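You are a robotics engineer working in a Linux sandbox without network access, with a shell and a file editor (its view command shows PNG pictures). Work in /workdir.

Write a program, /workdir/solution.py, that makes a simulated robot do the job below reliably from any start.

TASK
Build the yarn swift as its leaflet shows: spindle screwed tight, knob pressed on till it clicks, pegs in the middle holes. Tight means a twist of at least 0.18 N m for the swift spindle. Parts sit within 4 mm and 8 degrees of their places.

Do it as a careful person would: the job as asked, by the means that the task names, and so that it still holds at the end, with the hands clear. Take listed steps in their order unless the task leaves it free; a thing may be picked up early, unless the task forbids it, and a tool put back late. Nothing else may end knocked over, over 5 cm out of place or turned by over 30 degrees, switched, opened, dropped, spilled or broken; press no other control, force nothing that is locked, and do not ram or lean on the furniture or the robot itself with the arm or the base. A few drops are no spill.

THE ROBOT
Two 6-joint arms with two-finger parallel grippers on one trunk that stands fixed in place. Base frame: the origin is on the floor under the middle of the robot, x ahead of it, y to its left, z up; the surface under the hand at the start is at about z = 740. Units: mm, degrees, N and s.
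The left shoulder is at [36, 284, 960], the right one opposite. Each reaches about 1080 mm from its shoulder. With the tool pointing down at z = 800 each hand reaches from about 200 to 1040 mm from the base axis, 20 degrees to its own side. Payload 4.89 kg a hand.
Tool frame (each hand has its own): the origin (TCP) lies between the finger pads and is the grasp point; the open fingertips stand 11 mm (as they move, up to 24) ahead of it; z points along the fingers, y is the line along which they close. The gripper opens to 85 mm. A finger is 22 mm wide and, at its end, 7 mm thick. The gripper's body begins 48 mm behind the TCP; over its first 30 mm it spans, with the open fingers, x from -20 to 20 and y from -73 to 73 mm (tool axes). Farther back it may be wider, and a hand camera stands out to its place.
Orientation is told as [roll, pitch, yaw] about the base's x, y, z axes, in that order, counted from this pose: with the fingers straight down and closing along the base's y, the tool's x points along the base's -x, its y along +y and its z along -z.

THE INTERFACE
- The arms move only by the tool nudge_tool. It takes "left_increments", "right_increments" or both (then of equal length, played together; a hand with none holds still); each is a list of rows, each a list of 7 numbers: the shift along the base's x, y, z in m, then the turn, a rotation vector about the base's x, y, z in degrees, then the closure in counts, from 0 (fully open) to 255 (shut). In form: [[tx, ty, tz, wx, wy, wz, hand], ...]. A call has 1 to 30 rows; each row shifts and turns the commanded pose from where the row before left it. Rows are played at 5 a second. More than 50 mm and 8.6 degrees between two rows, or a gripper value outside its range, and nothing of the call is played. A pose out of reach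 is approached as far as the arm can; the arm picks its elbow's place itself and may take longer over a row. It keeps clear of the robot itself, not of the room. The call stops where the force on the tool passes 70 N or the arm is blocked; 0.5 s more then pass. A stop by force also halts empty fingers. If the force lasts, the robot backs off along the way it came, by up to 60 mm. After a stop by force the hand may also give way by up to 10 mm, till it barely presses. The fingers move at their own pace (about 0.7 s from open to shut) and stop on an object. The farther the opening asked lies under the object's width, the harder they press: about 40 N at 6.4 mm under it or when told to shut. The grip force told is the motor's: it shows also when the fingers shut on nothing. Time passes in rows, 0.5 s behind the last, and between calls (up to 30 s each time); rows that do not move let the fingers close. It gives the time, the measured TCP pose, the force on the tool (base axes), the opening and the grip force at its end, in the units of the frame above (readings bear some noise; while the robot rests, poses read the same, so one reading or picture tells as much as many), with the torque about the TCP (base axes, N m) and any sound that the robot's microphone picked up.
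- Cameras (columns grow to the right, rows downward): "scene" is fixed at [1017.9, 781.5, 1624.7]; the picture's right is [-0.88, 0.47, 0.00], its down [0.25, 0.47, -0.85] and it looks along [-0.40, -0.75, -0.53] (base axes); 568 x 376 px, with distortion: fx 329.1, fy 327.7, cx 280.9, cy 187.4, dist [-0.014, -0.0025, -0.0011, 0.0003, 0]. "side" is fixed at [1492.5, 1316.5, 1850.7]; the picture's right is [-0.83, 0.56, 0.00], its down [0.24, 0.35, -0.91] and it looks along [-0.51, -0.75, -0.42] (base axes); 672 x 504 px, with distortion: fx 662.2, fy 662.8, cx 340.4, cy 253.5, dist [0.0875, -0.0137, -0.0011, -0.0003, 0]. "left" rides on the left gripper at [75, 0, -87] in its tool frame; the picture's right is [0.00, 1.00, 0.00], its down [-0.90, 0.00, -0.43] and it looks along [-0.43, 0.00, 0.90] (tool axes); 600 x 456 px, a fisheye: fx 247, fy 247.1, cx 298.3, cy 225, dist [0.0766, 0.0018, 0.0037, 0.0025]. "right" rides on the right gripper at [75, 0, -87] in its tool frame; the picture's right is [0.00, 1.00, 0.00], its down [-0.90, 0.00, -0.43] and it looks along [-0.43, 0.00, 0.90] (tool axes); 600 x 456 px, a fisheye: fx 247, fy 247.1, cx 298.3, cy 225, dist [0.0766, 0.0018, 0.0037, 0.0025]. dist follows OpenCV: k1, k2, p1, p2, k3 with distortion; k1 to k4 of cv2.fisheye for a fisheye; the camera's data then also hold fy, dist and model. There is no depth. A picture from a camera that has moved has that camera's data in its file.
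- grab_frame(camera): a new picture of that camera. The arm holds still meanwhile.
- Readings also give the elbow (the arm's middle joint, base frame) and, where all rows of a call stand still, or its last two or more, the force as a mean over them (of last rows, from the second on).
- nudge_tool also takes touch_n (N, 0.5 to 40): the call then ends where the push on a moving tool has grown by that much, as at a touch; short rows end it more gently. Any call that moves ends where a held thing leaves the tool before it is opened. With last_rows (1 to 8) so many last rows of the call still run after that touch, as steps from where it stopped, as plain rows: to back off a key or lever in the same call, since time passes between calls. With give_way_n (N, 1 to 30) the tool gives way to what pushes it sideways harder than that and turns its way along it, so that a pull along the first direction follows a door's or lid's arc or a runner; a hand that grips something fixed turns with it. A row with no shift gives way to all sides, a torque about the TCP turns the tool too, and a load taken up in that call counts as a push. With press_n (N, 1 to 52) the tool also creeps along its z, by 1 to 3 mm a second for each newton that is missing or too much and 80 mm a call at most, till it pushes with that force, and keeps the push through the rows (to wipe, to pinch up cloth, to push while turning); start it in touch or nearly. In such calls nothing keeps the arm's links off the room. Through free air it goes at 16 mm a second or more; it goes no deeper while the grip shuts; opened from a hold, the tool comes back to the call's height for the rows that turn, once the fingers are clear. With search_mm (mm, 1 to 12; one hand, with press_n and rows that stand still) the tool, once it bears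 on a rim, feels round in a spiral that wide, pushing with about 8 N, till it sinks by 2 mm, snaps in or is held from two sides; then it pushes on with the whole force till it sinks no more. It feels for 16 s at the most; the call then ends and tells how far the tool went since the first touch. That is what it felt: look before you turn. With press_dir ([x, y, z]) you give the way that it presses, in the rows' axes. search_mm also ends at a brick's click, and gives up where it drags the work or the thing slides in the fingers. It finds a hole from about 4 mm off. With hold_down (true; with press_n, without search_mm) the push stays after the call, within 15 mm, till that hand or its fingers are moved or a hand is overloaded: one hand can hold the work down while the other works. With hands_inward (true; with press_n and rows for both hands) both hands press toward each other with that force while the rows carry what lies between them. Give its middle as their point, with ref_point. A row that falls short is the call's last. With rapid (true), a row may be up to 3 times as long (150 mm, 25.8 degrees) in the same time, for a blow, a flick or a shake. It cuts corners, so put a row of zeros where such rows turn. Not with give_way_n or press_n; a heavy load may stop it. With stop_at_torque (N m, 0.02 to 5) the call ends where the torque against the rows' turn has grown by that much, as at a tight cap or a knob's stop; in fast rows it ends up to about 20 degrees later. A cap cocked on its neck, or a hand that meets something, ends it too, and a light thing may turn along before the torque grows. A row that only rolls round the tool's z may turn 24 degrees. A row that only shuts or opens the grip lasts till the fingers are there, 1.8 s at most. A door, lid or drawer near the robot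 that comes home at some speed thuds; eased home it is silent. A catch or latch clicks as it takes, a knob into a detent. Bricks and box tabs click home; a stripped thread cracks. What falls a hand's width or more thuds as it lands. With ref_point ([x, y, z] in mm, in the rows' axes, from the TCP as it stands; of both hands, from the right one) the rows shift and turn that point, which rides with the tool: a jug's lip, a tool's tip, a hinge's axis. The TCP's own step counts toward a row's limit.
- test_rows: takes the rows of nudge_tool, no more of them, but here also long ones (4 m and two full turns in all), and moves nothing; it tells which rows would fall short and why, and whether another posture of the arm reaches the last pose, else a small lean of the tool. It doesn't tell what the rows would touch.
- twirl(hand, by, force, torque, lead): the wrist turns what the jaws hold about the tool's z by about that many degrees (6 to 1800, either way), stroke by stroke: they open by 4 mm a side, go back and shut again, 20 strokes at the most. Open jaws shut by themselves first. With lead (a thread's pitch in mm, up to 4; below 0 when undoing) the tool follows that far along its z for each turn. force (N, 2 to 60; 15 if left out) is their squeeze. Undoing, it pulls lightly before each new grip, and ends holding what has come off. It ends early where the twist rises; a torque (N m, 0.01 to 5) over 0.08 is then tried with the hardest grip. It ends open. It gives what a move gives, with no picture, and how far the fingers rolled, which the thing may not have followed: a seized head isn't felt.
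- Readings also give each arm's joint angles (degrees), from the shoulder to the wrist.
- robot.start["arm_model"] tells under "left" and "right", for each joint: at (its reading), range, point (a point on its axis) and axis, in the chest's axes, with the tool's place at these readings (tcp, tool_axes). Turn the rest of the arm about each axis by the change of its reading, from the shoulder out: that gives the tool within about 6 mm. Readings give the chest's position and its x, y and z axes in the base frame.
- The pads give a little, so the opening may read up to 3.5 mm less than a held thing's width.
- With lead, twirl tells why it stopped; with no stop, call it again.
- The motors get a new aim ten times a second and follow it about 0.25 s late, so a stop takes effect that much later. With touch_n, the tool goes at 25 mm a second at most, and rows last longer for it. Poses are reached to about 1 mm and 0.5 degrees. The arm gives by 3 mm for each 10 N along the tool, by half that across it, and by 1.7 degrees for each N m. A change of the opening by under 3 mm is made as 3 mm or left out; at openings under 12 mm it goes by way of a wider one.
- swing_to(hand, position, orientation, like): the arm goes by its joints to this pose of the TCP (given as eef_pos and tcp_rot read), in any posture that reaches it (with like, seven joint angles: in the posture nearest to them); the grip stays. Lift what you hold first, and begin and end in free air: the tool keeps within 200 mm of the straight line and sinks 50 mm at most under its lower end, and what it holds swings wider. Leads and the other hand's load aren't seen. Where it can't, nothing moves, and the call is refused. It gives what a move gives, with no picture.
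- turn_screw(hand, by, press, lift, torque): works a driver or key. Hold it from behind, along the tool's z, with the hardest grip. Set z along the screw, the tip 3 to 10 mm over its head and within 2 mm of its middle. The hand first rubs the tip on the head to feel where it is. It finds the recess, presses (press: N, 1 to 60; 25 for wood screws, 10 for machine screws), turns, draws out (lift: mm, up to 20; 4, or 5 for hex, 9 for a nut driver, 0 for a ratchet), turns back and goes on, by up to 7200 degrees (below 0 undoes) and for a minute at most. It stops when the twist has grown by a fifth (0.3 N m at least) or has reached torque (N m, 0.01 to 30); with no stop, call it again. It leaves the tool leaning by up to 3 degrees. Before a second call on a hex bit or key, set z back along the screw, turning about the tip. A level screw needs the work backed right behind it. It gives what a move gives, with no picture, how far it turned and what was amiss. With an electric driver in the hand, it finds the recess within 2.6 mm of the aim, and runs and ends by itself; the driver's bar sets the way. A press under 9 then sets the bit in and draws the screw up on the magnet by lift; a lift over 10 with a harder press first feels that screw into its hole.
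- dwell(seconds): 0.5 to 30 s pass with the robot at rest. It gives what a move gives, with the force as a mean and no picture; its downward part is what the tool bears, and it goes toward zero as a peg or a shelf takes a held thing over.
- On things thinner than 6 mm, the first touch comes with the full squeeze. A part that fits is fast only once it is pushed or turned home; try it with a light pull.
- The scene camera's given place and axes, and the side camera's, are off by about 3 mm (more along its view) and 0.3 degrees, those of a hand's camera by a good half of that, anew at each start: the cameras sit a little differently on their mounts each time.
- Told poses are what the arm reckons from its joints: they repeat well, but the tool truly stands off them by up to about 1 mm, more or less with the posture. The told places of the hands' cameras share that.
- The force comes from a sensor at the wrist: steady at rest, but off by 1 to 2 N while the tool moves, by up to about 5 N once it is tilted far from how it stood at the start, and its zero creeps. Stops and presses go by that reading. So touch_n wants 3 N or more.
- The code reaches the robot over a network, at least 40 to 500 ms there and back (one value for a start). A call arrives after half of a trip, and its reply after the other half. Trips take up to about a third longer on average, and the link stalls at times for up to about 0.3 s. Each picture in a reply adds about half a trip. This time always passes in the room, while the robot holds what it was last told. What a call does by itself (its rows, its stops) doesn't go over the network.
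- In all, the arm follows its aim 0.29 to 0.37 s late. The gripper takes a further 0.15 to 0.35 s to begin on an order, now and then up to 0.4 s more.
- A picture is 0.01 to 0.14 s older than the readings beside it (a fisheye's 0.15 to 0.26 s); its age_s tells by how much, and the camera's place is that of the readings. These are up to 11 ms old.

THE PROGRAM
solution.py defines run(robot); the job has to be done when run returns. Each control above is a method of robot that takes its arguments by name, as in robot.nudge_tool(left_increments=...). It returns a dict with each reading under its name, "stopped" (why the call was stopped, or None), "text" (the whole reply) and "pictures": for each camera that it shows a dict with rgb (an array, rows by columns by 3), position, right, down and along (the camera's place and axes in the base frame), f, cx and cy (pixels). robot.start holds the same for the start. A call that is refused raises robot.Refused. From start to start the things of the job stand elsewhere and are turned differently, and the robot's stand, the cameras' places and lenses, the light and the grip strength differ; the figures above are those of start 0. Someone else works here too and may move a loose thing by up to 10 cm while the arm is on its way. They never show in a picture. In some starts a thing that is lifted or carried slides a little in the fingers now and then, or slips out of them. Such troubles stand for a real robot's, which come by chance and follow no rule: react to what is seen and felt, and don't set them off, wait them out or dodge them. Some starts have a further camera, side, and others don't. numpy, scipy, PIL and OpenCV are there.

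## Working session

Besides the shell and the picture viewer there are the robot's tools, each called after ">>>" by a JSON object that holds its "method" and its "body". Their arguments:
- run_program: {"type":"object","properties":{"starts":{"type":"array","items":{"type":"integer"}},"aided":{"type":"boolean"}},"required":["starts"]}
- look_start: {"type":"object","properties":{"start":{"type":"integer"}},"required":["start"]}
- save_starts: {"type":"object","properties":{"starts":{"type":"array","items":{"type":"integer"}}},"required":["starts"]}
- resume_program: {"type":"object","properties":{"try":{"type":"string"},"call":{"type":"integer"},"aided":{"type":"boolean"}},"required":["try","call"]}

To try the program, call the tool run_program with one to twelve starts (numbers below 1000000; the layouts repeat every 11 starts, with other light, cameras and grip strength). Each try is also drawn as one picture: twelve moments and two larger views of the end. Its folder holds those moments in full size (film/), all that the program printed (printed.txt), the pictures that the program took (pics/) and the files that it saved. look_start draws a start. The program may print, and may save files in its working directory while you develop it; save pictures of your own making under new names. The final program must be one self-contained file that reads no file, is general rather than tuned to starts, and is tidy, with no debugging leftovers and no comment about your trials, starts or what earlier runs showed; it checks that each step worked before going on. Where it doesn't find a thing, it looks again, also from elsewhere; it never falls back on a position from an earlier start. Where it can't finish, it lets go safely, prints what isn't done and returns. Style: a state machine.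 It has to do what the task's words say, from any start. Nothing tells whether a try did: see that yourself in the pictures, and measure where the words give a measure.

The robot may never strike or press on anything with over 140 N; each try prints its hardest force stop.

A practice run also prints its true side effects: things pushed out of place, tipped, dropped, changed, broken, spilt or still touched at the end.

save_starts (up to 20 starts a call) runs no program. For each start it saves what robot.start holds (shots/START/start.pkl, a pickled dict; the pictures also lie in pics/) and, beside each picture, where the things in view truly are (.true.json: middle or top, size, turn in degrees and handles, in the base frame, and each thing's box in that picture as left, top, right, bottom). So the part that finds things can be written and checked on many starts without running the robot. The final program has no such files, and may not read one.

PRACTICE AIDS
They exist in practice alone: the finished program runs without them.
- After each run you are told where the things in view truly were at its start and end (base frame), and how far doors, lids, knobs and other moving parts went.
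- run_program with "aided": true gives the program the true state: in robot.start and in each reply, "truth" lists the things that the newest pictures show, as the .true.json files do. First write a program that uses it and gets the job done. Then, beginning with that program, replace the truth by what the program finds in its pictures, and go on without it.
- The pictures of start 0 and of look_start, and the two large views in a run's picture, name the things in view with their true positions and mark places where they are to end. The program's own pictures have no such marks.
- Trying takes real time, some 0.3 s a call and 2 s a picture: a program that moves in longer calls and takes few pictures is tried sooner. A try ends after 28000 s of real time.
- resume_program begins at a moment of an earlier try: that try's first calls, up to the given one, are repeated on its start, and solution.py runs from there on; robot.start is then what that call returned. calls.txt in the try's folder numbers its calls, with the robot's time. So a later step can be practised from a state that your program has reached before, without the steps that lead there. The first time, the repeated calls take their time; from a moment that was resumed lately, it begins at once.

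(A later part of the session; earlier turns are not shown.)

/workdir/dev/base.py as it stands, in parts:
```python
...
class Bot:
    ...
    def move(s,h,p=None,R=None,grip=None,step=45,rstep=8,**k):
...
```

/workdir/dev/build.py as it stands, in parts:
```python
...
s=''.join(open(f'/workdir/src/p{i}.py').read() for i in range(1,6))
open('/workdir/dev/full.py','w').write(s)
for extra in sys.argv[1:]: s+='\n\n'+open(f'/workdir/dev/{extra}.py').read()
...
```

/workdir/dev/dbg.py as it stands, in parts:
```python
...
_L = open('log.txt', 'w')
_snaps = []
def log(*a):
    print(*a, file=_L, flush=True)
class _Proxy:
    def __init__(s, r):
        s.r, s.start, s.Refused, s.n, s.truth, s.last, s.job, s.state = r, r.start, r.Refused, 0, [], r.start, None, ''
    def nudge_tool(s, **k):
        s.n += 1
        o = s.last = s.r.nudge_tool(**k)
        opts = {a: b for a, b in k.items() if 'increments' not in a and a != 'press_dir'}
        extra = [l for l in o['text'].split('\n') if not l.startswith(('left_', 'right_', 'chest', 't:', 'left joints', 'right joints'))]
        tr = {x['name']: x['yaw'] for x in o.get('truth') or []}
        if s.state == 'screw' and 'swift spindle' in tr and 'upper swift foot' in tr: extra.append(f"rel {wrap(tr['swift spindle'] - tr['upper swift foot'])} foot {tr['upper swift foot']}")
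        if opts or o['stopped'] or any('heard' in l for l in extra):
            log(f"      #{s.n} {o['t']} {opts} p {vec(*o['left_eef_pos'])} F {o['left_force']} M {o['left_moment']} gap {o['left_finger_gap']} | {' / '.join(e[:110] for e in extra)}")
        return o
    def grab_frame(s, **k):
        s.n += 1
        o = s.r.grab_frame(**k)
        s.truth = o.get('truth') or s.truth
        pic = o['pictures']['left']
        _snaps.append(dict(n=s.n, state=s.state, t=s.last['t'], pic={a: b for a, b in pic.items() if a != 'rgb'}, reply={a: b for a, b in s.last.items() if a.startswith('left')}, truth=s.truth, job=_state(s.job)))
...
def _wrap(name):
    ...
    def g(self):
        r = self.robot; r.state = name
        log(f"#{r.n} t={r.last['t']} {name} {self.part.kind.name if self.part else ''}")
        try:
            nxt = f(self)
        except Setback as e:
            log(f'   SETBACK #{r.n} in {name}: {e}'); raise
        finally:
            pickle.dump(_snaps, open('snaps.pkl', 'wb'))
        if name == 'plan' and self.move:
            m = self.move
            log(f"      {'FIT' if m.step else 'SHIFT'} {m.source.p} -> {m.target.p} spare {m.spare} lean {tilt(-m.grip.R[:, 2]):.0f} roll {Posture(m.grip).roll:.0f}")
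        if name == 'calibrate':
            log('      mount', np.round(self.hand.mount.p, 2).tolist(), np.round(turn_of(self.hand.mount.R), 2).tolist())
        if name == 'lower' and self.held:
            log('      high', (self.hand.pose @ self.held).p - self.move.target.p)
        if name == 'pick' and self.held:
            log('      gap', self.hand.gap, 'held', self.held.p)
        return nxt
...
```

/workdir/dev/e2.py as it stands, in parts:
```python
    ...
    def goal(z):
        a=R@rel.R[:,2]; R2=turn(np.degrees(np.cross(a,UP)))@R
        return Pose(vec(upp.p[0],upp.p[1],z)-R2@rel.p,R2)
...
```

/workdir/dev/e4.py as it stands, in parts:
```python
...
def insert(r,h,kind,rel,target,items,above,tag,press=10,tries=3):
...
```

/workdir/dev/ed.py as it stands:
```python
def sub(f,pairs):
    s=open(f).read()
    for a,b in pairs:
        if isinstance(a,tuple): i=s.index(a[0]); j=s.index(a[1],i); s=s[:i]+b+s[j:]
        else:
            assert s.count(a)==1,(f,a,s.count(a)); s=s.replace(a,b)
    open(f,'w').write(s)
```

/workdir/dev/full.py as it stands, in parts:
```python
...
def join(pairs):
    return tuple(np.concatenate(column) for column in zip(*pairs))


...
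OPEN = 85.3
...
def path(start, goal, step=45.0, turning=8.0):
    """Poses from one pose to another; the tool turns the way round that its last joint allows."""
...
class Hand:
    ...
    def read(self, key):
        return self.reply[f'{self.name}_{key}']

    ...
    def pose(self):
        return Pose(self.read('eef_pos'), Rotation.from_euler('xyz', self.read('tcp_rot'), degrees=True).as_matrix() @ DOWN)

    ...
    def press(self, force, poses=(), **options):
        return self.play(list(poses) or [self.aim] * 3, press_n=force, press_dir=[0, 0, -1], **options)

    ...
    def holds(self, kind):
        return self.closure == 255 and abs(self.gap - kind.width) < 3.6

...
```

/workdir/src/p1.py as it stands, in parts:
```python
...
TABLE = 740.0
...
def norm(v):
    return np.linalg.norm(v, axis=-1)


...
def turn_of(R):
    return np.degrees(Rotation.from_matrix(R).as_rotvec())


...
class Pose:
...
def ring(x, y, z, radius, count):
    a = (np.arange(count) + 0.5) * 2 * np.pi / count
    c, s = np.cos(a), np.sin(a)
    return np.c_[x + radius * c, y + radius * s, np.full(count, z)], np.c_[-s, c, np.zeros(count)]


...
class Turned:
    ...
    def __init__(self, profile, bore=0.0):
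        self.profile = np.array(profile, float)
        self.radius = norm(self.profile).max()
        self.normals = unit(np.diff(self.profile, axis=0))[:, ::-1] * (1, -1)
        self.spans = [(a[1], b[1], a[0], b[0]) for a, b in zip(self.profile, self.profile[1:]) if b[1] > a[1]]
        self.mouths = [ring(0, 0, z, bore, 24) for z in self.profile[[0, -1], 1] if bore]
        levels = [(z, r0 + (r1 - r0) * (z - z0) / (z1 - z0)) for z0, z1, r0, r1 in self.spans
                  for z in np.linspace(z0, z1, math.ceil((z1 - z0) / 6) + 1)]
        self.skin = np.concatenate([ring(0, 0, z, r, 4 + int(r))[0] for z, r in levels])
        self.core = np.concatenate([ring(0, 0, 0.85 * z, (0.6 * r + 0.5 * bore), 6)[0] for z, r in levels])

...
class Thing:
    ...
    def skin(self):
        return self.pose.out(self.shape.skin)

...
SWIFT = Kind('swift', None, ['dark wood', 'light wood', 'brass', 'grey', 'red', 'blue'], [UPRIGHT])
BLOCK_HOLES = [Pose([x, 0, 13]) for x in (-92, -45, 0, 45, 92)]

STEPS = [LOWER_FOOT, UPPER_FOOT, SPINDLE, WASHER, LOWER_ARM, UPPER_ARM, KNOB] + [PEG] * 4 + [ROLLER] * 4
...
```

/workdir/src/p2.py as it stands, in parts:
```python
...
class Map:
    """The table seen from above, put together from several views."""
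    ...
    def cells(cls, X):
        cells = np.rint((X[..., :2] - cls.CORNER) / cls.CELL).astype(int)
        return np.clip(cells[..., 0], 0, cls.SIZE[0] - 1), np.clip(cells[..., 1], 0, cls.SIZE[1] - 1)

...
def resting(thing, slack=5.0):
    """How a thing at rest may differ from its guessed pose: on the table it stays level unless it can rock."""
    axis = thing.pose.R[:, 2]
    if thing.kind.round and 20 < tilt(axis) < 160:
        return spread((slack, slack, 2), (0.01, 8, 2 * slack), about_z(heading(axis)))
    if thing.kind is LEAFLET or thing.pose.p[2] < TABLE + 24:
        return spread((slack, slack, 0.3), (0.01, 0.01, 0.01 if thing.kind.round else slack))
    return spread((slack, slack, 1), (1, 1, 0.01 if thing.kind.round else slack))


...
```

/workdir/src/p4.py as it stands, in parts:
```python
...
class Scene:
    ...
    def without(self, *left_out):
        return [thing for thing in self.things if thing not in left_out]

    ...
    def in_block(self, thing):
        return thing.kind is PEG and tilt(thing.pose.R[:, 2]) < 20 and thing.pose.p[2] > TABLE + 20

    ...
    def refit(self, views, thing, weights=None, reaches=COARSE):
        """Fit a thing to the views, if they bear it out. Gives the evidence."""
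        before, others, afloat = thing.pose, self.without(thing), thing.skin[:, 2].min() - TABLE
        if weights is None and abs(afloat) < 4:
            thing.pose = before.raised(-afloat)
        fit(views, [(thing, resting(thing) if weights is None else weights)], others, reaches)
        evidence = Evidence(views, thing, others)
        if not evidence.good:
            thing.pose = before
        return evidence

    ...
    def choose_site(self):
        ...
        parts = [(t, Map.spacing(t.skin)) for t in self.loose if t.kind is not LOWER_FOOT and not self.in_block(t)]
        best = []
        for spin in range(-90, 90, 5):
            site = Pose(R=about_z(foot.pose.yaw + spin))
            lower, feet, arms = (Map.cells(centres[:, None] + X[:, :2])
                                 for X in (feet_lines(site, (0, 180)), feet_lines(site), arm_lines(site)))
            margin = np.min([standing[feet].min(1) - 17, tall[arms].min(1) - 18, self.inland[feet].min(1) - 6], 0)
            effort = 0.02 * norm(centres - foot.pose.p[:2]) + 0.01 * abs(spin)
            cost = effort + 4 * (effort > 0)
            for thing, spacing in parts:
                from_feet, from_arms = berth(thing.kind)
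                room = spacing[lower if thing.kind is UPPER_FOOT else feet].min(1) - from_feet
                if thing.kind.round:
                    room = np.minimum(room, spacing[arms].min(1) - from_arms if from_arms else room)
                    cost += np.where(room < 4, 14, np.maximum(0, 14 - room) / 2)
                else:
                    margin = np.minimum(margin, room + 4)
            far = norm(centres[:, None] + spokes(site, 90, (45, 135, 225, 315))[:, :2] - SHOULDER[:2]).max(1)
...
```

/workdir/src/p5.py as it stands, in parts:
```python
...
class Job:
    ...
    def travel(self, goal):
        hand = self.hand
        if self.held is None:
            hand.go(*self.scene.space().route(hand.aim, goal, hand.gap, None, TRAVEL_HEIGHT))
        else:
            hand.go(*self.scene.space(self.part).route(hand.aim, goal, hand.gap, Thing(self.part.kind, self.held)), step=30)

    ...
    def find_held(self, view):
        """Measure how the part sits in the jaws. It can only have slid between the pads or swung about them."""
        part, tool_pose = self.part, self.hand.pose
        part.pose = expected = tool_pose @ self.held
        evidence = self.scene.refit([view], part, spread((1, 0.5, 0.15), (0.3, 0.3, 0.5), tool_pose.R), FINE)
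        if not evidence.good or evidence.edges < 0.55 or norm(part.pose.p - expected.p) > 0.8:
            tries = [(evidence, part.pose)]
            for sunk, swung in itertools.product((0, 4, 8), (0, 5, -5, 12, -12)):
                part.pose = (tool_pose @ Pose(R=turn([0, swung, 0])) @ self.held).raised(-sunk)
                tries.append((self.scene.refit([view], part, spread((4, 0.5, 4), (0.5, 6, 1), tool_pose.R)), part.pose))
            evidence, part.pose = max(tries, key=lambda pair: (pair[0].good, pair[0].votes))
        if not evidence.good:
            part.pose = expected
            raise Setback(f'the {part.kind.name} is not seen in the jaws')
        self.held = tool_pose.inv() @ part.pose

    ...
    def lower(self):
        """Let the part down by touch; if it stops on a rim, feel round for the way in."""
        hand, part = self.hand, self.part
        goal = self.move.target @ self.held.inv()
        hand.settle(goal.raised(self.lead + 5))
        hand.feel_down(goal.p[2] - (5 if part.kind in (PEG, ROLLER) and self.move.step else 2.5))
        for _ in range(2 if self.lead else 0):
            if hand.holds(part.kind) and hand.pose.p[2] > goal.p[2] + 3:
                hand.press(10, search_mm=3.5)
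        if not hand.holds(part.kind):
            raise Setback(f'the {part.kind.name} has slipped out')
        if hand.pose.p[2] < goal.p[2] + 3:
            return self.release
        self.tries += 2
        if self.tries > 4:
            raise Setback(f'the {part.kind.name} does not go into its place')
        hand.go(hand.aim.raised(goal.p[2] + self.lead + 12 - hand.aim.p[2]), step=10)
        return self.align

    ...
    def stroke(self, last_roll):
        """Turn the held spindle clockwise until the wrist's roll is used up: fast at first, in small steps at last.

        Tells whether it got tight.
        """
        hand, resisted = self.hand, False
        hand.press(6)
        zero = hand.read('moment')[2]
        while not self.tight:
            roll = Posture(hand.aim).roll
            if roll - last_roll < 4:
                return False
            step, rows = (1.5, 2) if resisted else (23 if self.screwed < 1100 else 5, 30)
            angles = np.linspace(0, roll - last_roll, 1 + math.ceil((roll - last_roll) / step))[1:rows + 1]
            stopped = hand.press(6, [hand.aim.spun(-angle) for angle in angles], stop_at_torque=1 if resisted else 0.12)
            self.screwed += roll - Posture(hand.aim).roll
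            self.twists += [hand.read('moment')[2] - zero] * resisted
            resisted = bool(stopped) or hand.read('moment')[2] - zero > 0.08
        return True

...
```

```bash
cd /workdir; grep -h -B1 "search_mm" runs/019*/log.txt runs/020*/log.txt | grep -v "^--" | sed -e 's/stopped in row/row/' -e 's/(left hand): the force on the tool changed by as much as was asked; the commanded pose now li//' -e "s/M \[[^]]*\]//" -e 's/the left tool went since the first touch/went/' | cut -c1-200
```

```text
      #83 132.9 {'touch_n': 5} p [683.5 -73.7 792.2] F [0.3, 0.0, -0.6]  gap 31.9 | row 3 es on the row's line, as far along as the tool got
      #84 137.1 {'press_n': 10, 'search_mm': 3.5} p [683.5 -73.8 768.2] F [0.8, 0.5, 1.8]  gap 31.9 | went: [-0.2, -0.5, -22.4] / row 3 (left hand): it sank and bears again, or is held from two sides;
      #267 544.1 {'touch_n': 5} p [689.   48.5 829.4] F [-0.8, 0.8, 0.6]  gap 28.1 | row 6 es on the row's line, as far along as the tool got
      #268 548.5 {'press_n': 10, 'search_mm': 3.5} p [688.9  49.4 811.3] F [-1.7, -1.0, 1.7]  gap 28.1 | went: [-0.1, 1.0, -17.9] / row 3 (left hand): it sank and bears again, or is held from two side
      #189 338.6 {'touch_n': 5} p [707.4 -38.5 824.8] F [-0.5, 0.1, 0.0]  gap 31.3 | row 6 
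      #190 357.6 {'press_n': 10, 'search_mm': 3.5} p [707.1 -37.9 798.3] F [2.9, -4.3, 6.8]  gap 30.4 | went: [-0.8, 0.3, -2.7]
      #215 399.6 {'touch_n': 5} p [694.5  10.8 829.4] F [-1.5, -0.2, -0.5]  gap 27.9 | row 6 
      #216 406.2 {'press_n': 10, 'search_mm': 3.5} p [692.   11.7 807.9] F [-2.2, -0.6, -0.3]  gap 27.9 | went: [-2.1, 0.6, -20.8] / row 3 (left hand): it sank and bears again, or is held from two sid
      #493 820.2 {'touch_n': 5} p [684.1  44.  901.9] F [0.4, 0.6, -0.6]  gap 27.5 | row 6 
      #494 840.8 {'press_n': 10, 'search_mm': 3.5} p [685.   44.1 845.4] F [-1.1, 3.9, 6.8]  gap 27.3 | went: [1.2, 0.0, -2.6]
      #359 578.3 {'touch_n': 5} p [ 430.7 -227.6  838.6] F [-1.4, 0.3, 2.4]  gap 25.9 | row 4 
      #360 582.9 {'press_n': 10, 'search_mm': 3.5} p [ 431.2 -229.5  831. ] F [-1.1, 1.1, 1.8]  gap 25.9 | went: [0.3, -2.1, -7.6] / row 3 (left hand): it sank and bears again, or is held from two sid
      #395 628.7 {'touch_n': 5} p [ 458.6 -142.   867.4] F [-1.0, 0.0, -0.7]  gap 12.0 | row 6 
      #396 646.8 {'press_n': 10, 'search_mm': 3.5} p [ 459.5 -140.4  852.4] F [-0.8, 1.7, 7.1]  gap 11.5 | went: [0.1, 0.8, -2.4]
      #97 135.6 {'touch_n': 5} p [773.6  34.1 775.3] F [-0.7, -0.2, 1.3]  gap 32.0 | row 7 
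      #98 140.4 {'press_n': 10, 'search_mm': 3.5} p [771.5  33.4 766.1] F [-1.9, 0.7, 2.7]  gap 32.0 | went: [-2.1, -1.0, -9.0] / row 3 (left hand): it sank and bears again, or is held from two sides;
      #465 733.5 {'touch_n': 5} p [813.1  90.4 865.4] F [0.1, -0.5, 0.0]  gap 12.0 | row 6 
      #466 751.5 {'press_n': 10, 'search_mm': 3.5} p [814.   91.3 850.1] F [-3.9, -1.8, 6.9]  gap 11.5 | went: [-0.2, 0.1, -2.1]
      #224 420.5 {'touch_n': 5} p [759.8 125.5 827.1] F [-0.9, 1.2, -1.1]  gap 28.1 | row 6 
      #225 439.0 {'press_n': 10, 'search_mm': 3.5} p [758.9 124.9 807.1] F [0.6, 1.0, 6.7]  gap 28.1 | went: [-0.9, -0.6, -3.1]
      #306 560.4 {'touch_n': 5} p [741.6  88.  836.8] F [-0.3, 0.7, 0.4]  gap 25.6 | row 4 
      #307 578.3 {'press_n': 10, 'search_mm': 3.5} p [740.5  88.4 829.9] F [-6.3, 4.2, 9.2]  gap 25.6 | went: [-1.2, 0.0, -0.4]
      #360 584.7 {'touch_n': 5} p [ 679.5 -113.4  865. ] F [-0.2, -0.3, 1.2]  gap 11.9 | row 6 
      #361 591.5 {'press_n': 10, 'search_mm': 3.5} p [ 677.8 -116.2  849.6] F [-0.2, 0.6, 2.4]  gap 11.9 | went: [-1.9, -2.8, -14.7] / row 3 (left hand): it sank and bears again, or is held from two s
      #415 741.1 {'touch_n': 5} p [694.5 -35.6 835.4] F [1.3, 0.7, 0.3]  gap 25.9 | row 4 
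      #416 758.9 {'press_n': 10, 'search_mm': 3.5} p [697.2 -32.7 830. ] F [-3.1, 1.4, 9.5]  gap 25.9 | went: [2.4, 3.1, -0.1]
      #480 849.8 {'touch_n': 5} p [ 708.7 -120.7  867.3] F [1.8, -0.1, 0.9]  gap 11.9 | row 6 
      #481 868.0 {'press_n': 10, 'search_mm': 3.5} p [ 709.  -122.3  852.2] F [1.2, -1.1, 7.3]  gap 11.9 | went: [0.5, -0.7, -2.5]
      #509 909.3 {'touch_n': 5} p [687.7  60.8 868.4] F [1.9, 0.7, 0.8]  gap 11.9 | row 6 
      #510 927.3 {'press_n': 10, 'search_mm': 3.5} p [688.6  61.7 853.4] F [2.0, -0.8, 6.9]  gap 11.9 | went: [0.2, -0.2, -2.8]
```

```bash
cd /workdir; cat dev/ed.py dev/build.py dev/sm.py; cat > /tmp/e.py <<'E'
import sys; sys.path.insert(0,'/workdir/dev'); from ed import sub
sub('/workdir/src/p1.py',[
("ring(0, 0, 0.85 * z, (0.6 * r + 0.5 * bore), 6)[0]","ring(0, 0, 0.85 * z, 0.6 * r + 0.5 * bore, int(r * r / 12) + 1)[0]"),
("BLOCK_HOLES = [Pose([x, 0, 13]) for x in (-92, -45, 0, 45, 92)]","BLOCK_HOLES = [Pose([x, 0, 13]) for x in (-92, -45, 0, 45, 92)]\nHOLE_FLOOR = TABLE + 11  # where the tip of a peg is while it stands in the block"),
])
sub('/workdir/src/p2.py',[("thing.pose.p[2] < TABLE + 24:","thing.pose.p[2] < TABLE + 28:")])
sub('/workdir/src/p4.py',[
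("""        before, others, afloat = thing.pose, self.without(thing), thing.skin[:, 2].min() - TABLE
""","""        before, others = thing.pose, self.without(thing)
        afloat = thing.skin[:, 2].min() - (HOLE_FLOOR if self.in_block(thing) else TABLE)
"""),
("""            cost = effort + 4 * (effort > 0)
""","""            cost = effort + 4 * (effort > 0) + np.maximum(0, 200 - self.inland[Map.cells(centres)]) / 10
"""),
])
sub('/workdir/src/p5.py',[
("Thing(self.part.kind, self.held)), step=30)","Thing(self.part.kind, self.held)), step=15)"),
("""            evidence, part.pose = max(tries, key=lambda pair: (pair[0].good, pair[0].votes))
""","""            evidence, part.pose = max(tries, key=lambda pair: (pair[0].good, pair[0].votes - slide(pair[1])))
"""),
("""        part.pose = expected = tool_pose @ self.held
""","""        part.pose = expected = tool_pose @ self.held

        def slide(pose):
            return 2 * norm(pose.p - expected.p) + 4 * norm(turn_of(pose.R @ expected.R.T))

"""),
("""        for _ in range(2 if self.lead else 0):
            if hand.holds(part.kind) and hand.pose.p[2] > goal.p[2] + 3:
                hand.press(10, search_mm=3.5)
""","""        for force, options in [(6, {})] + 2 * [(10, {'search_mm': 3.5})] if self.lead else ():
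            if hand.holds(part.kind) and hand.pose.p[2] > goal.p[2] + 3:
                hand.press(force, **options)
"""),
("""            self.twists += [hand.read('moment')[2] - zero] * resisted
            resisted = bool(stopped) or hand.read('moment')[2] - zero > 0.08
""","""            twist = hand.read('moment')[2] - zero
            if resisted:
                self.twists.append(twist)
            resisted = bool(stopped) or twist > 0.08
"""),
])
sub('/workdir/dev/dbg.py',[
("""        s.n += 1
        o = s.last = s.r.nudge_tool(**k)
""","""        s.n += 1
        rows = k.get('left_increments', [])
        if s.state == 'carry' and len(rows) >= 7 and s.job.move.step and s.job.held is not None and rows[0][6] == 255 and s.decided != s.entered:
            s.decided = s.entered
            name = s.job.part.kind.name
            if s.rng.random() < _DROPS.get(name, 0) and s.dropped.count(name) < (2 if name in ('peg', 'roller') else 1):
                s.dropped.append(name)
                cut = int(s.rng.integers(3, len(rows) - 2)); c = 255 * (1 - (s.last['left_finger_gap'] + 12) / OPEN)
                s.r.nudge_tool(left_increments=rows[:cut] + [r[:6] + [c] for r in rows[cut:cut + 3]]); s.n += 1
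                o = s.last = dict(s.r.nudge_tool(left_increments=[[0] * 6 + [255]] * 2)); o['stopped'] = 'TEST DROP'
                log(f"      TESTDROP #{s.n} {name} row {cut}/{len(rows)} at {(Pose(o['left_eef_pos'], s.job.hand.aim.R) @ s.job.held).p}")
                return o
        o = s.last = s.r.nudge_tool(**k)
"""),
("s.r, s.start, s.Refused,","s.rng, s.dropped, s.entered, s.decided = np.random.default_rng(_SEED + int(abs(r.start['left_eef_pos'][0]) * 10)), [], 0, -1\n        s.r, s.start, s.Refused,"),
("r = self.robot; r.state = name","r = self.robot; r.state = name; r.entered += 1"),
("_snaps = []\n","_snaps = []\n_DROPS, _SEED = {}, 0\n#CONFIG\n"),
])
E
python3 /tmp/e.py
```

```text
def sub(f,pairs):
    s=open(f).read()
    for a,b in pairs:
        if isinstance(a,tuple): i=s.index(a[0]); j=s.index(a[1],i); s=s[:i]+b+s[j:]
        else:
            assert s.count(a)==1,(f,a,s.count(a)); s=s.replace(a,b)
    open(f,'w').write(s)
import sys
s=''.join(open(f'/workdir/src/p{i}.py').read() for i in range(1,6))
open('/workdir/dev/full.py','w').write(s)
for extra in sys.argv[1:]: s+='\n\n'+open(f'/workdir/dev/{extra}.py').read()
open('/workdir/solution.py','w').write(s)
import sys,re,glob
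for d in sorted(glob.glob(f'/workdir/runs/{sys.argv[1]}_*')):
    L=open(d+'/log.txt').read().split('\n'); print('==',d.split('/')[-1],L[-2][:60]); st=''; cnt=0; seen=set()
    for i,l in enumerate(L):
        if l.startswith('#'):
            if ' align ' in l and ' align ' in st: print('  realign',l)
            st=l; cnt=0
            if re.search(r' (drag|square|look_closer) ',l) and l.split()[2] not in seen: print('  ',l); seen.add(l.split()[2]) if 'closer' in l else 0
        elif 'SETBACK' in l:
            key=l.split(' in ',1)[1]
            if key not in seen or 'to be seen' not in l: print('  ',st,'|',l.strip()[:150])
            seen.add(key)
        elif 'SHIFT' in l: print('  ',st,l.strip())
        elif 'search_mm' in l: print('   search',st,re.findall(r'first touch: (\[.*?\])',l),l.split('|')[-1].split('/')[-1][-60:])
        elif 'Traceback' in l: print('\n'.join(L[i:]))
        elif l.strip().startswith('refit'):
            cnt+=1
            if cnt==6 and ' align ' in st: print('   multistart',st)
```

```bash
cd /workdir; cat > dev/build.py <<'E'
import sys,os
s=''.join(open(f'/workdir/src/p{i}.py').read() for i in range(1,6))
open('/workdir/dev/full.py','w').write(s)
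for extra in sys.argv[1:]: s+='\n\n'+open(f'/workdir/dev/{extra}.py').read().replace('#CONFIG',os.environ.get('CONFIG',''))
open('/workdir/solution.py','w').write(s)
E
sed -i "s/        elif 'SHIFT' in l: print('  ',st,l.strip())/        elif 'SHIFT' in l or 'TESTDROP' in l: print('  ',st,l.strip())/" dev/sm.py
CONFIG="_DROPS={'lower foot':0.3,'upper foot':0.5,'spindle':0.5,'washer':0.6,'lower arm':0.5,'upper arm':0.5,'knob':0.7,'peg':0.4,'roller':0.4}" python3 dev/build.py dbg; cat dev/dry.py | head -70; rm -f /tmp/scene*.pkl; (OMP_NUM_THREADS=1 python3 dev/dry.py 0 1 2 3 4 5 > /tmp/d1.txt 2>&1 & OMP_NUM_THREADS=1 python3 dev/dry.py 6 7 8 10 12 31 > /tmp/d2.txt 2>&1; wait); cat /tmp/d1.txt /tmp/d2.txt | cut -c1-200 | tail -60
```

```text
import sys,pickle,time,os,copy
sys.path.insert(0,'/workdir/dev')
exec(open('/workdir/dev/full.py').read())
np.set_printoptions(precision=1,suppress=True,linewidth=200)
KINDS={k.name:k for k in set(STEPS)|{BLOCK,LEAFLET}}
def load(f,mount=Pose()):
    pic,o=pickle.load(open(f,'rb'))
    t=Pose(o['left_eef_pos'],Rotation.from_euler('xyz',o['left_tcp_rot'],degrees=True).as_matrix()@DOWN); g=o['left_finger_gap']
    v=View(pic,mount,[t.out(X) for X in blinds(g)]); v.rgb=pic['rgb']; return v
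def scene_of(n):
    f=f'/tmp/scene{n}.pkl'
    if not os.path.exists(f):
        sc=Scene(); t0=time.process_time(); miss=sc.detect([load(f'/workdir/runs/017_start{n}/v{k}.pkl') for k in range(6)]); print('detect',n,[k.name for k in miss],time.process_time()-t0)
        pickle.dump(([(t.kind.name,t.pose.p,t.pose.R) for t in sc.loose],[(t.kind.name,t.pose.p,t.pose.R) for t in sc.fixtures],sc.clutter,sc.inland),open(f,'wb'))
    return pickle.load(open(f,'rb'))
class Fake:
    class Refused(Exception): pass
    def __init__(s):
        s.start={'left_eef_pos':[613,185,1084],'left_tcp_rot':[0,0,0],'left_finger_gap':85.3,'right_eef_pos':[684,-338,985],'right_tcp_rot':[0,0,0],'right_finger_gap':85.3,'text':'','stopped':None,'left_moment':[0,0,0]}
        s.last=dict(s.start); s.t=0; s.job=None; s.state=''; s.turned=0; s.worst=99; s.pics=0
    def nudge_tool(s,left_increments=None,right_increments=None,**o):
        name='left' if left_increments else 'right'; rows=left_increments or right_increments
        r=dict(s.last); p=vec(*r[name+'_eef_pos']); R=Rotation.from_euler('xyz',r[name+'_tcp_rot'],degrees=True).as_matrix()@DOWN
        r['stopped']=None; r['text']=''; job=s.job
        for row in rows:
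            d,w=vec(*row[:3])*1000,vec(*row[3:6])
            if norm(d)>50 or (norm(w)>8.6 and not (norm(w)<=24 and norm(np.cross(unit(w),R[:,2]))<.02 and norm(d)<1)): print('   !!!! REFUSED',s.state,d,w); raise s.Refused('row')
            q0=Posture(Pose(p,R)).roll
            p=p+d; R=turn(w)@R; s.t+=max(.2,norm(d)/25 if 'touch_n' in o else 0)
            if name=='left':
                q=Posture(Pose(p,R))
                if q.spare<0 or abs(q.roll-q0)>30: print('   !!!! reach',s.state,p,q.spare,q.roll,q0)
                if s.state=='screw' and 'press_n' in o: s.turned-=w[2]
                if job.scene.things and s.state not in('screw','press_knob','drag','square'):
                    sp=job.scene.space(job.part) if s.state in ('pick','carry','align','lower','release') else job.scene.space()
                    g=r['left_finger_gap']; c=min(sp.clearance(pads(g,fingertip(g)),Pose(p,R)),sp.clearance(gripper_body(g,fingertip(g)),Pose(p,R)))
                    if c<0 and not (s.state in('lower','release') and job.part.kind in(SPINDLE,WASHER)): print('   !!!! hit',s.state,p,round(c,1))
        s.t+=.9
        r[name+'_eef_pos']=list(p); r[name+'_tcp_rot']=list(Rotation.from_matrix(R@DOWN).as_euler('xyz',degrees=True))
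        gap=85.3*(1-rows[-1][6]/255)
        if rows[-1][6]==255 and s.state in('pick','carry','align','lower','release','screw','square') and (s.last[name+'_finger_gap']>5): gap={'screw':SPINDLE,'square':ROLLER}.get(s.state,job.part.kind).width
        r[name+'_finger_gap']=gap
        if s.state=='drag' and 'touch_n' in o: r['stopped']='touch'
        if s.state=='drag' and 'press_n' in o:
            sh=sum(vec(*row[:3]) for row in rows)*1000*.8; b=job.part
            if norm(sh)>1:
                ends=sorted([b.pose.out([k*126,0,0]) for k in(-1,1)],key=lambda e:norm(e-SHOULDER)); far=b.pose.p+(ends[1]-b.pose.p)*.35
                new=ends[0]+sh; u=unit(far-new); b.pose=Pose(new+126*u,about_z(heading(u))@b.kind.rests[0])
        if s.state=='press_knob' and o.get('press_n',0)>30: r['text']='heard: snap'
        r['left_moment']=[0,0,max(0,(s.turned-1870)*.028) if s.state=='screw' else 0]
        if o.get('stop_at_torque',1)<.5 and s.turned>1870: s.turned=1875; r['stopped']='torque'; r['left_moment']=[0,0,.14]
        s.last=r; return r
class Good:
    def __init__(s,*a): s.good=True; s.edges=1; s.shown=1; s.bare=0; s.votes=1; s.colour=1
class V:
    def __init__(s,p): s.camera=s.told=p
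def dry(n,verbose=True):
    data=scene_of(n); G=globals(); saved={k:G[k] for k in('fit','Evidence')}
    G['fit']=lambda *a,**k:None; G['Evidence']=Good
    robot=Fake(); job=robot.job=Job(robot)
    def detect(views):
        sc=job.scene
        if sc.inland is None:
            sc.loose,sc.fixtures=[[Thing(KINDS[k],Pose(p,R)) for k,p,R in d] for d in data[:2]]; sc.clutter,sc.inland=data[2:]
        return []
    job.scene.detect=detect
    def look(): robot.t+=1.5; robot.pics+=1; return V(job.hand.pose)
    job.hand.look=look
    state=job.park; t0=time.process_time(); moves=0
    while state:
  shift upper arm  [1030.3  -50.2] -> [860. -48.] spare 16 lean 42 roll 116 117 reach 18 186 room 14.0 0.2s
The yarn swift is built.
start 0 moves 17 time 827 pics 103 cpu 14
detect 1 [] 13.769493141000002
  shift spindle    [ 452.8 -141.2] -> [ 428. -144.] spare 16 lean 0 roll -60 -57 reach 243 245 room 14.0 0.3s
  drag upper arm [1030.3   47.5] [-72.8  18.2   0. ]
  shift upper arm  [1013.9   60.7] -> [872.  48.] spare 16 lean 42 roll 94 81 reach 10 100 room 14.0 0.4s
The yarn swift is built.
start 1 moves 18 time 853 pics 108 cpu 16
detect 2 [] 14.034306675000003
  shift roller     [651.8 -63.7] -> [ 620. -108.] spare 16 lean 0 roll -1 3 reach 160 155 room 14.0 1.0s
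  shift upper arm  [964.  -19.1] -> [908.   0.] spare 16 lean 42 roll 90 89 reach 11 70 room 14.0 0.3s
The yarn swift is built.
start 2 moves 17 time 807 pics 100 cpu 18
detect 3 [] 14.415698609000003
  shift upper arm  [991.5  27. ] -> [908.  48.] spare 16 lean 42 roll 92 77 reach 11 43 room 14.0 0.3s
The yarn swift is built.
start 3 moves 16 time 791 pics 95 cpu 14
detect 4 [] 14.478338461999996
  shift spindle    [410.2 -92. ] -> [404. -60.] spare 16 lean 25 roll -61 4 reach 388 443 room 12.9 1.6s
  shift upper arm  [978.4  -2.8] -> [848.  72.] spare 16 lean 42 roll 100 93 reach 15 158 room 14.0 0.4s
The yarn swift is built.
start 4 moves 16 time 785 pics 95 cpu 17
detect 5 [] 13.336390888000011
  shift spindle    [ 469.5 -166. ] -> [ 452. -180.] spare 16 lean 0 roll -74 -72 reach 212 208 room 14.0 0.2s
The yarn swift is built.
start 5 moves 16 time 765 pics 95 cpu 14
detect 6 [] 13.273700234000001
  shift roller     [ 574.8 -160.6] -> [ 536. -240.] spare 16 lean 0 roll -7 0 reach 149 111 room 14.0 0.9s
  drag upper arm [1054.4  -53.5] [-70.8  24.7   0. ]
  shift upper arm  [1034.6  -29.4] -> [812. -48.] spare 16 lean 42 roll 112 101 reach 12 183 room 14.0 0.3s
The yarn swift is built.
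start 6 moves 18 time 847 pics 108 cpu 17
detect 7 [] 14.176325628
  shift roller     [681.7 -50.6] -> [ 548. -132.] spare 16 lean 0 roll -3 8 reach 145 188 room 14.0 1.2s
  shift roller     [608.1 -90.3] -> [ 548. -204.] spare 16 lean 0 roll 3 12 reach 176 132 room 13.8 1.2s
  shift spindle    [ 658.  -230.7] -> [ 680. -180.] spare 16 lean 0 roll -2 -95 reach 42 63 room 14.0 1.1s
  drag upper arm [ 962.3 -131.9] [-68.   31.6   0. ]
The yarn swift is built.
start 7 moves 19 time 938 pics 113 cpu 22
detect 8 [] 14.737814947999993
  shift spindle    [ 368.6 -142.5] -> [ 356. -144.] spare 16 lean 0 roll -60 -28 reach 287 282 room 13.7 0.3s
  drag upper arm [977.9  41.9] [-72.3  19.8   0. ]
The yarn swift is built.
start 8 moves 17 time 827 pics 103 cpu 15
detect 10 [] 13.734220112000003
  drag upper arm [1005.4   72.2] [-73.   17.2   0. ]
The yarn swift is built.
start 10 moves 16 time 804 pics 98 cpu 14
detect 12 [] 14.175098462000008
  shift spindle    [ 446.1 -135.4] -> [ 428. -156.] spare 16 lean 0 roll -58 -55 reach 251 237 room 14.0 0.3s
  drag upper arm [1022.9   53.4] [-72.8  17.9   0. ]
  shift upper arm  [1006.6   66.3] -> [860.  48.] spare 16 lean 42 roll 97 85 reach 8 109 room 14.0 0.3s
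The yarn swift is built.
start 12 moves 18 time 847 pics 108 cpu 16
detect 31 [] 13.812662035999978
  shift spindle    [ 561.3 -163.5] -> [ 560. -168.] spare 16 lean 0 roll -67 -126 reach 157 159 room 14.0 0.3s
  drag upper arm [972.   14.2] [-71.8  21.7   0. ]
The yarn swift is built.
start 31 moves 17 time 820 pics 103 cpu 15
```

>>> {"method": "run_program", "body": {"starts": [4,6,8,10], "aided": true}}

```text
start 4: the program ran to its end; ended at 1403 s after 702 calls; force stops 0; side effects: none; picture: runs/021_start4/film.png
truly, at the start (base frame, mm): lower swift foot middle [671.0, 17.0, 750.0], turned 113.0 degrees; upper swift foot middle [819.0, 139.0, 750.0], turned -78.0 degrees; bearing washer middle [319.0, 193.0, 744.0], turned -125.0 degrees; swift arm middle [902.0, 51.0, 748.0], turned -87.0 degrees; swift arm middle [978.0, 2.0, 748.0], turned -85.0 degrees; swift peg middle [397.0, 199.0, 788.0], turned -159.0 degrees; yarn roller middle [531.0, 144.0, 762.0], turned -158.0 degrees; swift peg middle [413.0, 157.0, 788.0], turned -159.0 degrees; yarn roller middle [333.0, -107.0, 762.0], turned -53.0 degrees; swift peg middle [430.0, 115.0, 788.0], turned -159.0 degrees; yarn roller middle [301.0, 9.0, 762.0], turned -86.0 degrees; swift peg middle [446.0, 73.0, 788.0], turned -159.0 degrees; yarn roller middle [305.0, 68.0, 762.0], turned -178.0 degrees; swift spindle middle [409.0, -97.0, 755.0], turned -8.0 degrees; swift knob middle [680.0, 239.0, 750.0], turned -30.0 degrees; yarn swift leaflet middle [662.0, -250.0, 873.0], turned 178.0 degrees
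truly, at the end (base frame, mm): lower swift foot middle [671.0, 14.0, 750.0], turned 115.0 degrees; upper swift foot middle [670.0, 15.0, 750.0], turned -155.0 degrees; bearing washer middle [670.0, 14.0, 780.0], turned -123.0 degrees; swift arm middle [670.0, 14.0, 792.0], turned -109.0 degrees; swift arm middle [670.0, 14.0, 792.0], turned -19.0 degrees; swift peg middle [756.0, -15.0, 822.0], turned 164.0 degrees; yarn roller middle [585.0, 44.0, 826.0], turned 84.0 degrees; swift peg middle [699.0, 99.0, 822.0], turned -168.0 degrees; yarn roller middle [699.0, 100.0, 826.0], turned -37.0 degrees; swift peg middle [585.0, 44.0, 822.0], turned -139.0 degrees; yarn roller middle [642.0, -69.0, 822.0], turned -72.0 degrees; swift peg middle [657.0, -126.0, 748.0], turned 175.0 degrees; yarn roller middle [755.0, -15.0, 826.0], turned -168.0 degrees; swift spindle middle [671.0, 14.0, 777.0], turned -52.0 degrees; swift knob middle [671.0, 14.0, 812.0], turned -43.0 degrees; peg block middle [431.0, 110.0, 753.0], turned -159.0 degrees
Setback: the hand did not get there: TEST DROP.
Setback: the hand did not get there: TEST DROP.
Setback: the hand did not get there: TEST DROP.
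Setback: the hand did not get there: TEST DROP.
Setback: the hand did not get there: TEST DROP.
The yarn swift is built.

start 6: the program ran to its end; ended at 1151 s after 678 calls; force stops 0; side effects: swift knob on the floor; picture: runs/021_start6/film.png
truly, at the start (base frame, mm): lower swift foot middle [654.0, -148.0, 750.0], turned -76.0 degrees; upper swift foot middle [813.0, -141.0, 750.0], turned 79.0 degrees; bearing washer middle [599.0, 22.0, 744.0], turned 99.0 degrees; swift arm middle [921.0, -30.0, 748.0], turned -81.0 degrees; swift arm middle [1056.0, -52.0, 748.0], turned -92.0 degrees; swift peg middle [500.0, 27.0, 788.0], turned 180.0 degrees; yarn roller middle [575.0, -159.0, 762.0], turned -69.0 degrees; swift peg middle [500.0, -18.0, 788.0], turned 180.0 degrees; yarn roller middle [652.0, 85.0, 762.0], turned 165.0 degrees; swift peg middle [500.0, -63.0, 788.0], turned 180.0 degrees; yarn roller middle [436.0, 82.0, 762.0], turned 10.0 degrees; swift peg middle [500.0, -108.0, 788.0], turned 180.0 degrees; yarn roller middle [736.0, 41.0, 762.0], turned 166.0 degrees; swift spindle middle [402.0, -208.0, 755.0], turned -164.0 degrees; swift knob middle [389.0, -25.0, 750.0], turned -177.0 degrees; yarn swift leaflet middle [632.0, -399.0, 873.0], turned -175.0 degrees
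truly, at the end (base frame, mm): lower swift foot middle [663.0, -108.0, 750.0], turned -118.0 degrees; upper swift foot middle [663.0, -108.0, 750.0], turned 152.0 degrees; bearing washer middle [663.0, -108.0, 780.0], turned 91.0 degrees; swift arm middle [663.0, -108.0, 792.0], turned -73.0 degrees; swift arm middle [663.0, -108.0, 792.0], turned -163.0 degrees; swift peg middle [500.0, 27.0, 788.0], turned 180.0 degrees; yarn roller middle [537.0, -240.0, 762.0], turned -69.0 degrees; swift peg middle [500.0, -18.0, 788.0], turned 180.0 degrees; yarn roller middle [652.0, 85.0, 762.0], turned 165.0 degrees; swift peg middle [500.0, -63.0, 788.0], turned 180.0 degrees; yarn roller middle [436.0, 82.0, 762.0], turned 10.0 degrees; swift peg middle [500.0, -108.0, 788.0], turned 180.0 degrees; yarn roller middle [736.0, 41.0, 762.0], turned 166.0 degrees; swift spindle middle [663.0, -108.0, 777.0], turned 80.0 degrees; swift knob middle [2013.0, -485.0, 13.0], turned -30.0 degrees; peg block middle [500.0, -68.0, 753.0], turned 180.0 degrees
Setback: the hand did not get there: TEST DROP.
Setback: the hand did not get there: TEST DROP.
Setback: the hand did not get there: TEST DROP.
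Setback: the knob is not seen where it lay.
Setback: there is no way to take the knob.
Setback: the knob is not seen where it lay.
Setback: the knob is not seen where it lay.
Setback: the knob is not seen where it lay.
Setback: there is no way to take the knob.
Setback: the knob is not seen where it lay.
Setback: there is no way to take the knob.
Setback: the knob is not seen where it lay.
Setback: the knob is not seen where it lay.
Setback: there is no way to take the knob.
Setback: the knob is not seen where it lay.
Setback: there is no way to take the knob.
Not done: the knob is not fitted; the peg is not fitted; the roller is not fitted; the knob has not clicked.

start 8: the program ran to its end; ended at 1167 s after 562 calls; force stops 0; side effects: none; picture: runs/021_start8/film.png
truly, at the start (base frame, mm): lower swift foot middle [725.0, -15.0, 750.0], turned 86.0 degrees; upper swift foot middle [804.0, 18.0, 750.0], turned -101.0 degrees; bearing washer middle [565.0, -112.0, 744.0], turned 42.0 degrees; swift arm middle [885.0, 2.0, 748.0], turned -88.0 degrees; swift arm middle [978.0, 42.0, 748.0], turned -92.0 degrees; swift peg middle [462.0, 31.0, 788.0], turned 175.0 degrees; yarn roller middle [626.0, 8.0, 762.0], turned -39.0 degrees; swift peg middle [458.0, -14.0, 788.0], turned 175.0 degrees; yarn roller middle [562.0, 28.0, 762.0], turned 178.0 degrees; swift peg middle [454.0, -59.0, 788.0], turned 175.0 degrees; yarn roller middle [496.0, 137.0, 762.0], turned 22.0 degrees; swift peg middle [450.0, -104.0, 788.0], turned 175.0 degrees; yarn roller middle [362.0, 17.0, 762.0], turned -57.0 degrees; swift spindle middle [372.0, -132.0, 755.0], turned 161.0 degrees; swift knob middle [543.0, 194.0, 750.0], turned 57.0 degrees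; yarn swift leaflet middle [742.0, -257.0, 873.0], turned 179.0 degrees
truly, at the end (base frame, mm): lower swift foot middle [778.0, 155.0, 749.0], turned 62.0 degrees; upper swift foot middle [773.0, 148.0, 766.0], turned -28.0 degrees; bearing washer middle [565.0, -112.0, 744.0], turned 42.0 degrees; swift arm middle [919.0, 47.0, 748.0], turned -88.0 degrees; swift arm middle [978.0, 42.0, 748.0], turned -92.0 degrees; swift peg middle [462.0, 31.0, 788.0], turned 175.0 degrees; yarn roller middle [626.0, 8.0, 762.0], turned -39.0 degrees; swift peg middle [458.0, -14.0, 788.0], turned 175.0 degrees; yarn roller middle [562.0, 28.0, 762.0], turned 178.0 degrees; swift peg middle [454.0, -59.0, 788.0], turned 175.0 degrees; yarn roller middle [496.0, 137.0, 762.0], turned 22.0 degrees; swift peg middle [450.0, -104.0, 788.0], turned 175.0 degrees; yarn roller middle [362.0, 17.0, 762.0], turned -57.0 degrees; swift spindle middle [372.0, -132.0, 755.0], turned 161.0 degrees; swift knob middle [543.0, 194.0, 750.0], turned 57.0 degrees; peg block middle [454.0, -64.0, 753.0], turned 175.0 degrees
Setback: the upper foot is not seen where it lay.
Setback: the upper foot is not seen where it lay.
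Setback: the hand did not get there: TEST DROP.
Setback: the upper foot does not go into its place.
Setback: the upper foot does not go into its place.
Setback: the swift is not seen where it stood.
Setback: the swift is not seen where it stood.
Setback: the swift is not seen where it stood.
Setback: the upper foot does not go into its place.
Setback: the upper foot is not seen in its place.
Setback: the upper foot is not seen where it lay.
Setback: the upper foot does not go into its place.
Setback: the upper foot is not seen where it lay.
Not done: the upper foot is not fitted; the spindle is not fitted; the washer is not fitted; the lower arm is not fitted; the upper arm is not fitted; the knob is not fitted; the peg is not fitted; the roller is not fitted; the spindle is not tight; the knob has not clicked.

start 10: the program ran to its end; ended at 781 s after 449 calls; force stops 0; side effects: none; picture: runs/021_start10/film.png
truly, at the start (base frame, mm): lower swift foot middle [728.0, -61.0, 750.0], turned 26.0 degrees; upper swift foot middle [897.0, 13.0, 750.0], turned -91.0 degrees; bearing washer middle [771.0, 64.0, 744.0], turned -19.0 degrees; swift arm middle [949.0, 66.0, 748.0], turned -88.0 degrees; swift arm middle [1006.0, 73.0, 748.0], turned -89.0 degrees; swift peg middle [476.0, 171.0, 788.0], turned -175.0 degrees; yarn roller middle [366.0, -80.0, 762.0], turned 93.0 degrees; swift peg middle [481.0, 126.0, 788.0], turned -175.0 degrees; yarn roller middle [581.0, 49.0, 762.0], turned 45.0 degrees; swift peg middle [485.0, 81.0, 788.0], turned -175.0 degrees; yarn roller middle [367.0, 112.0, 762.0], turned -16.0 degrees; swift peg middle [489.0, 36.0, 788.0], turned -175.0 degrees; yarn roller middle [556.0, -104.0,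 762.0], turned 31.0 degrees; swift spindle middle [437.0, -137.0, 755.0], turned -36.0 degrees; swift knob middle [638.0, 187.0, 750.0], turned -95.0 degrees; peg block middle [485.0, 76.0, 753.0], turned -175.0 degrees
truly, at the end (base frame, mm): lower swift foot middle [710.0, 4.0, 750.0], turned 0.0 degrees; upper swift foot middle [710.0, 4.0, 750.0], turned -90.0 degrees; bearing washer middle [771.0, 64.0, 744.0], turned -19.0 degrees; swift arm middle [949.0, 66.0, 748.0], turned -88.0 degrees; swift arm middle [1006.0, 73.0, 748.0], turned -89.0 degrees; swift peg middle [476.0, 171.0, 788.0], turned -175.0 degrees; yarn roller middle [366.0, -80.0, 762.0], turned 93.0 degrees; swift peg middle [481.0, 126.0, 788.0], turned -175.0 degrees; yarn roller middle [581.0, 49.0, 762.0], turned 45.0 degrees; swift peg middle [485.0, 81.0, 788.0], turned -175.0 degrees; yarn roller middle [367.0, 112.0, 762.0], turned -16.0 degrees; swift peg middle [489.0, 36.0, 788.0], turned -175.0 degrees; yarn roller middle [556.0, -104.0, 762.0], turned 31.0 degrees; swift spindle middle [515.0, -104.0, 755.0], turned -36.0 degrees; swift knob middle [638.0, 187.0, 750.0], turned -95.0 degrees; peg block middle [485.0, 76.0, 753.0], turned -175.0 degrees
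Setback: the hand did not get there: TEST DROP.
Setback: the hand did not get there: TEST DROP.
Setback: the hand did not get there: TEST DROP.
Setback: there is no way to take the spindle.
Setback: there is no way to take the spindle.
Setback: there is no way to take the spindle.
Setback: there is no way to take the spindle.
Setback: there is no way to take the spindle.
Setback: there is no way to take the spindle.
Setback: there is no way to take the spindle.
Setback: there is no way to take the spindle.
Setback: there is no way to take the spindle.
Setback: there is no way to take the spindle.
Setback: there is no way to take the spindle.
Setback: there is no way to take the spindle.
Setback: there is no way to take the spindle.
Not done: the spindle is not fitted; the washer is not fitted; the lower arm is not fitted; the upper arm is not fitted; the knob is not fitted; the peg is not fitted; the roller is not fitted; the spindle is not tight; the knob has not clicked.
```

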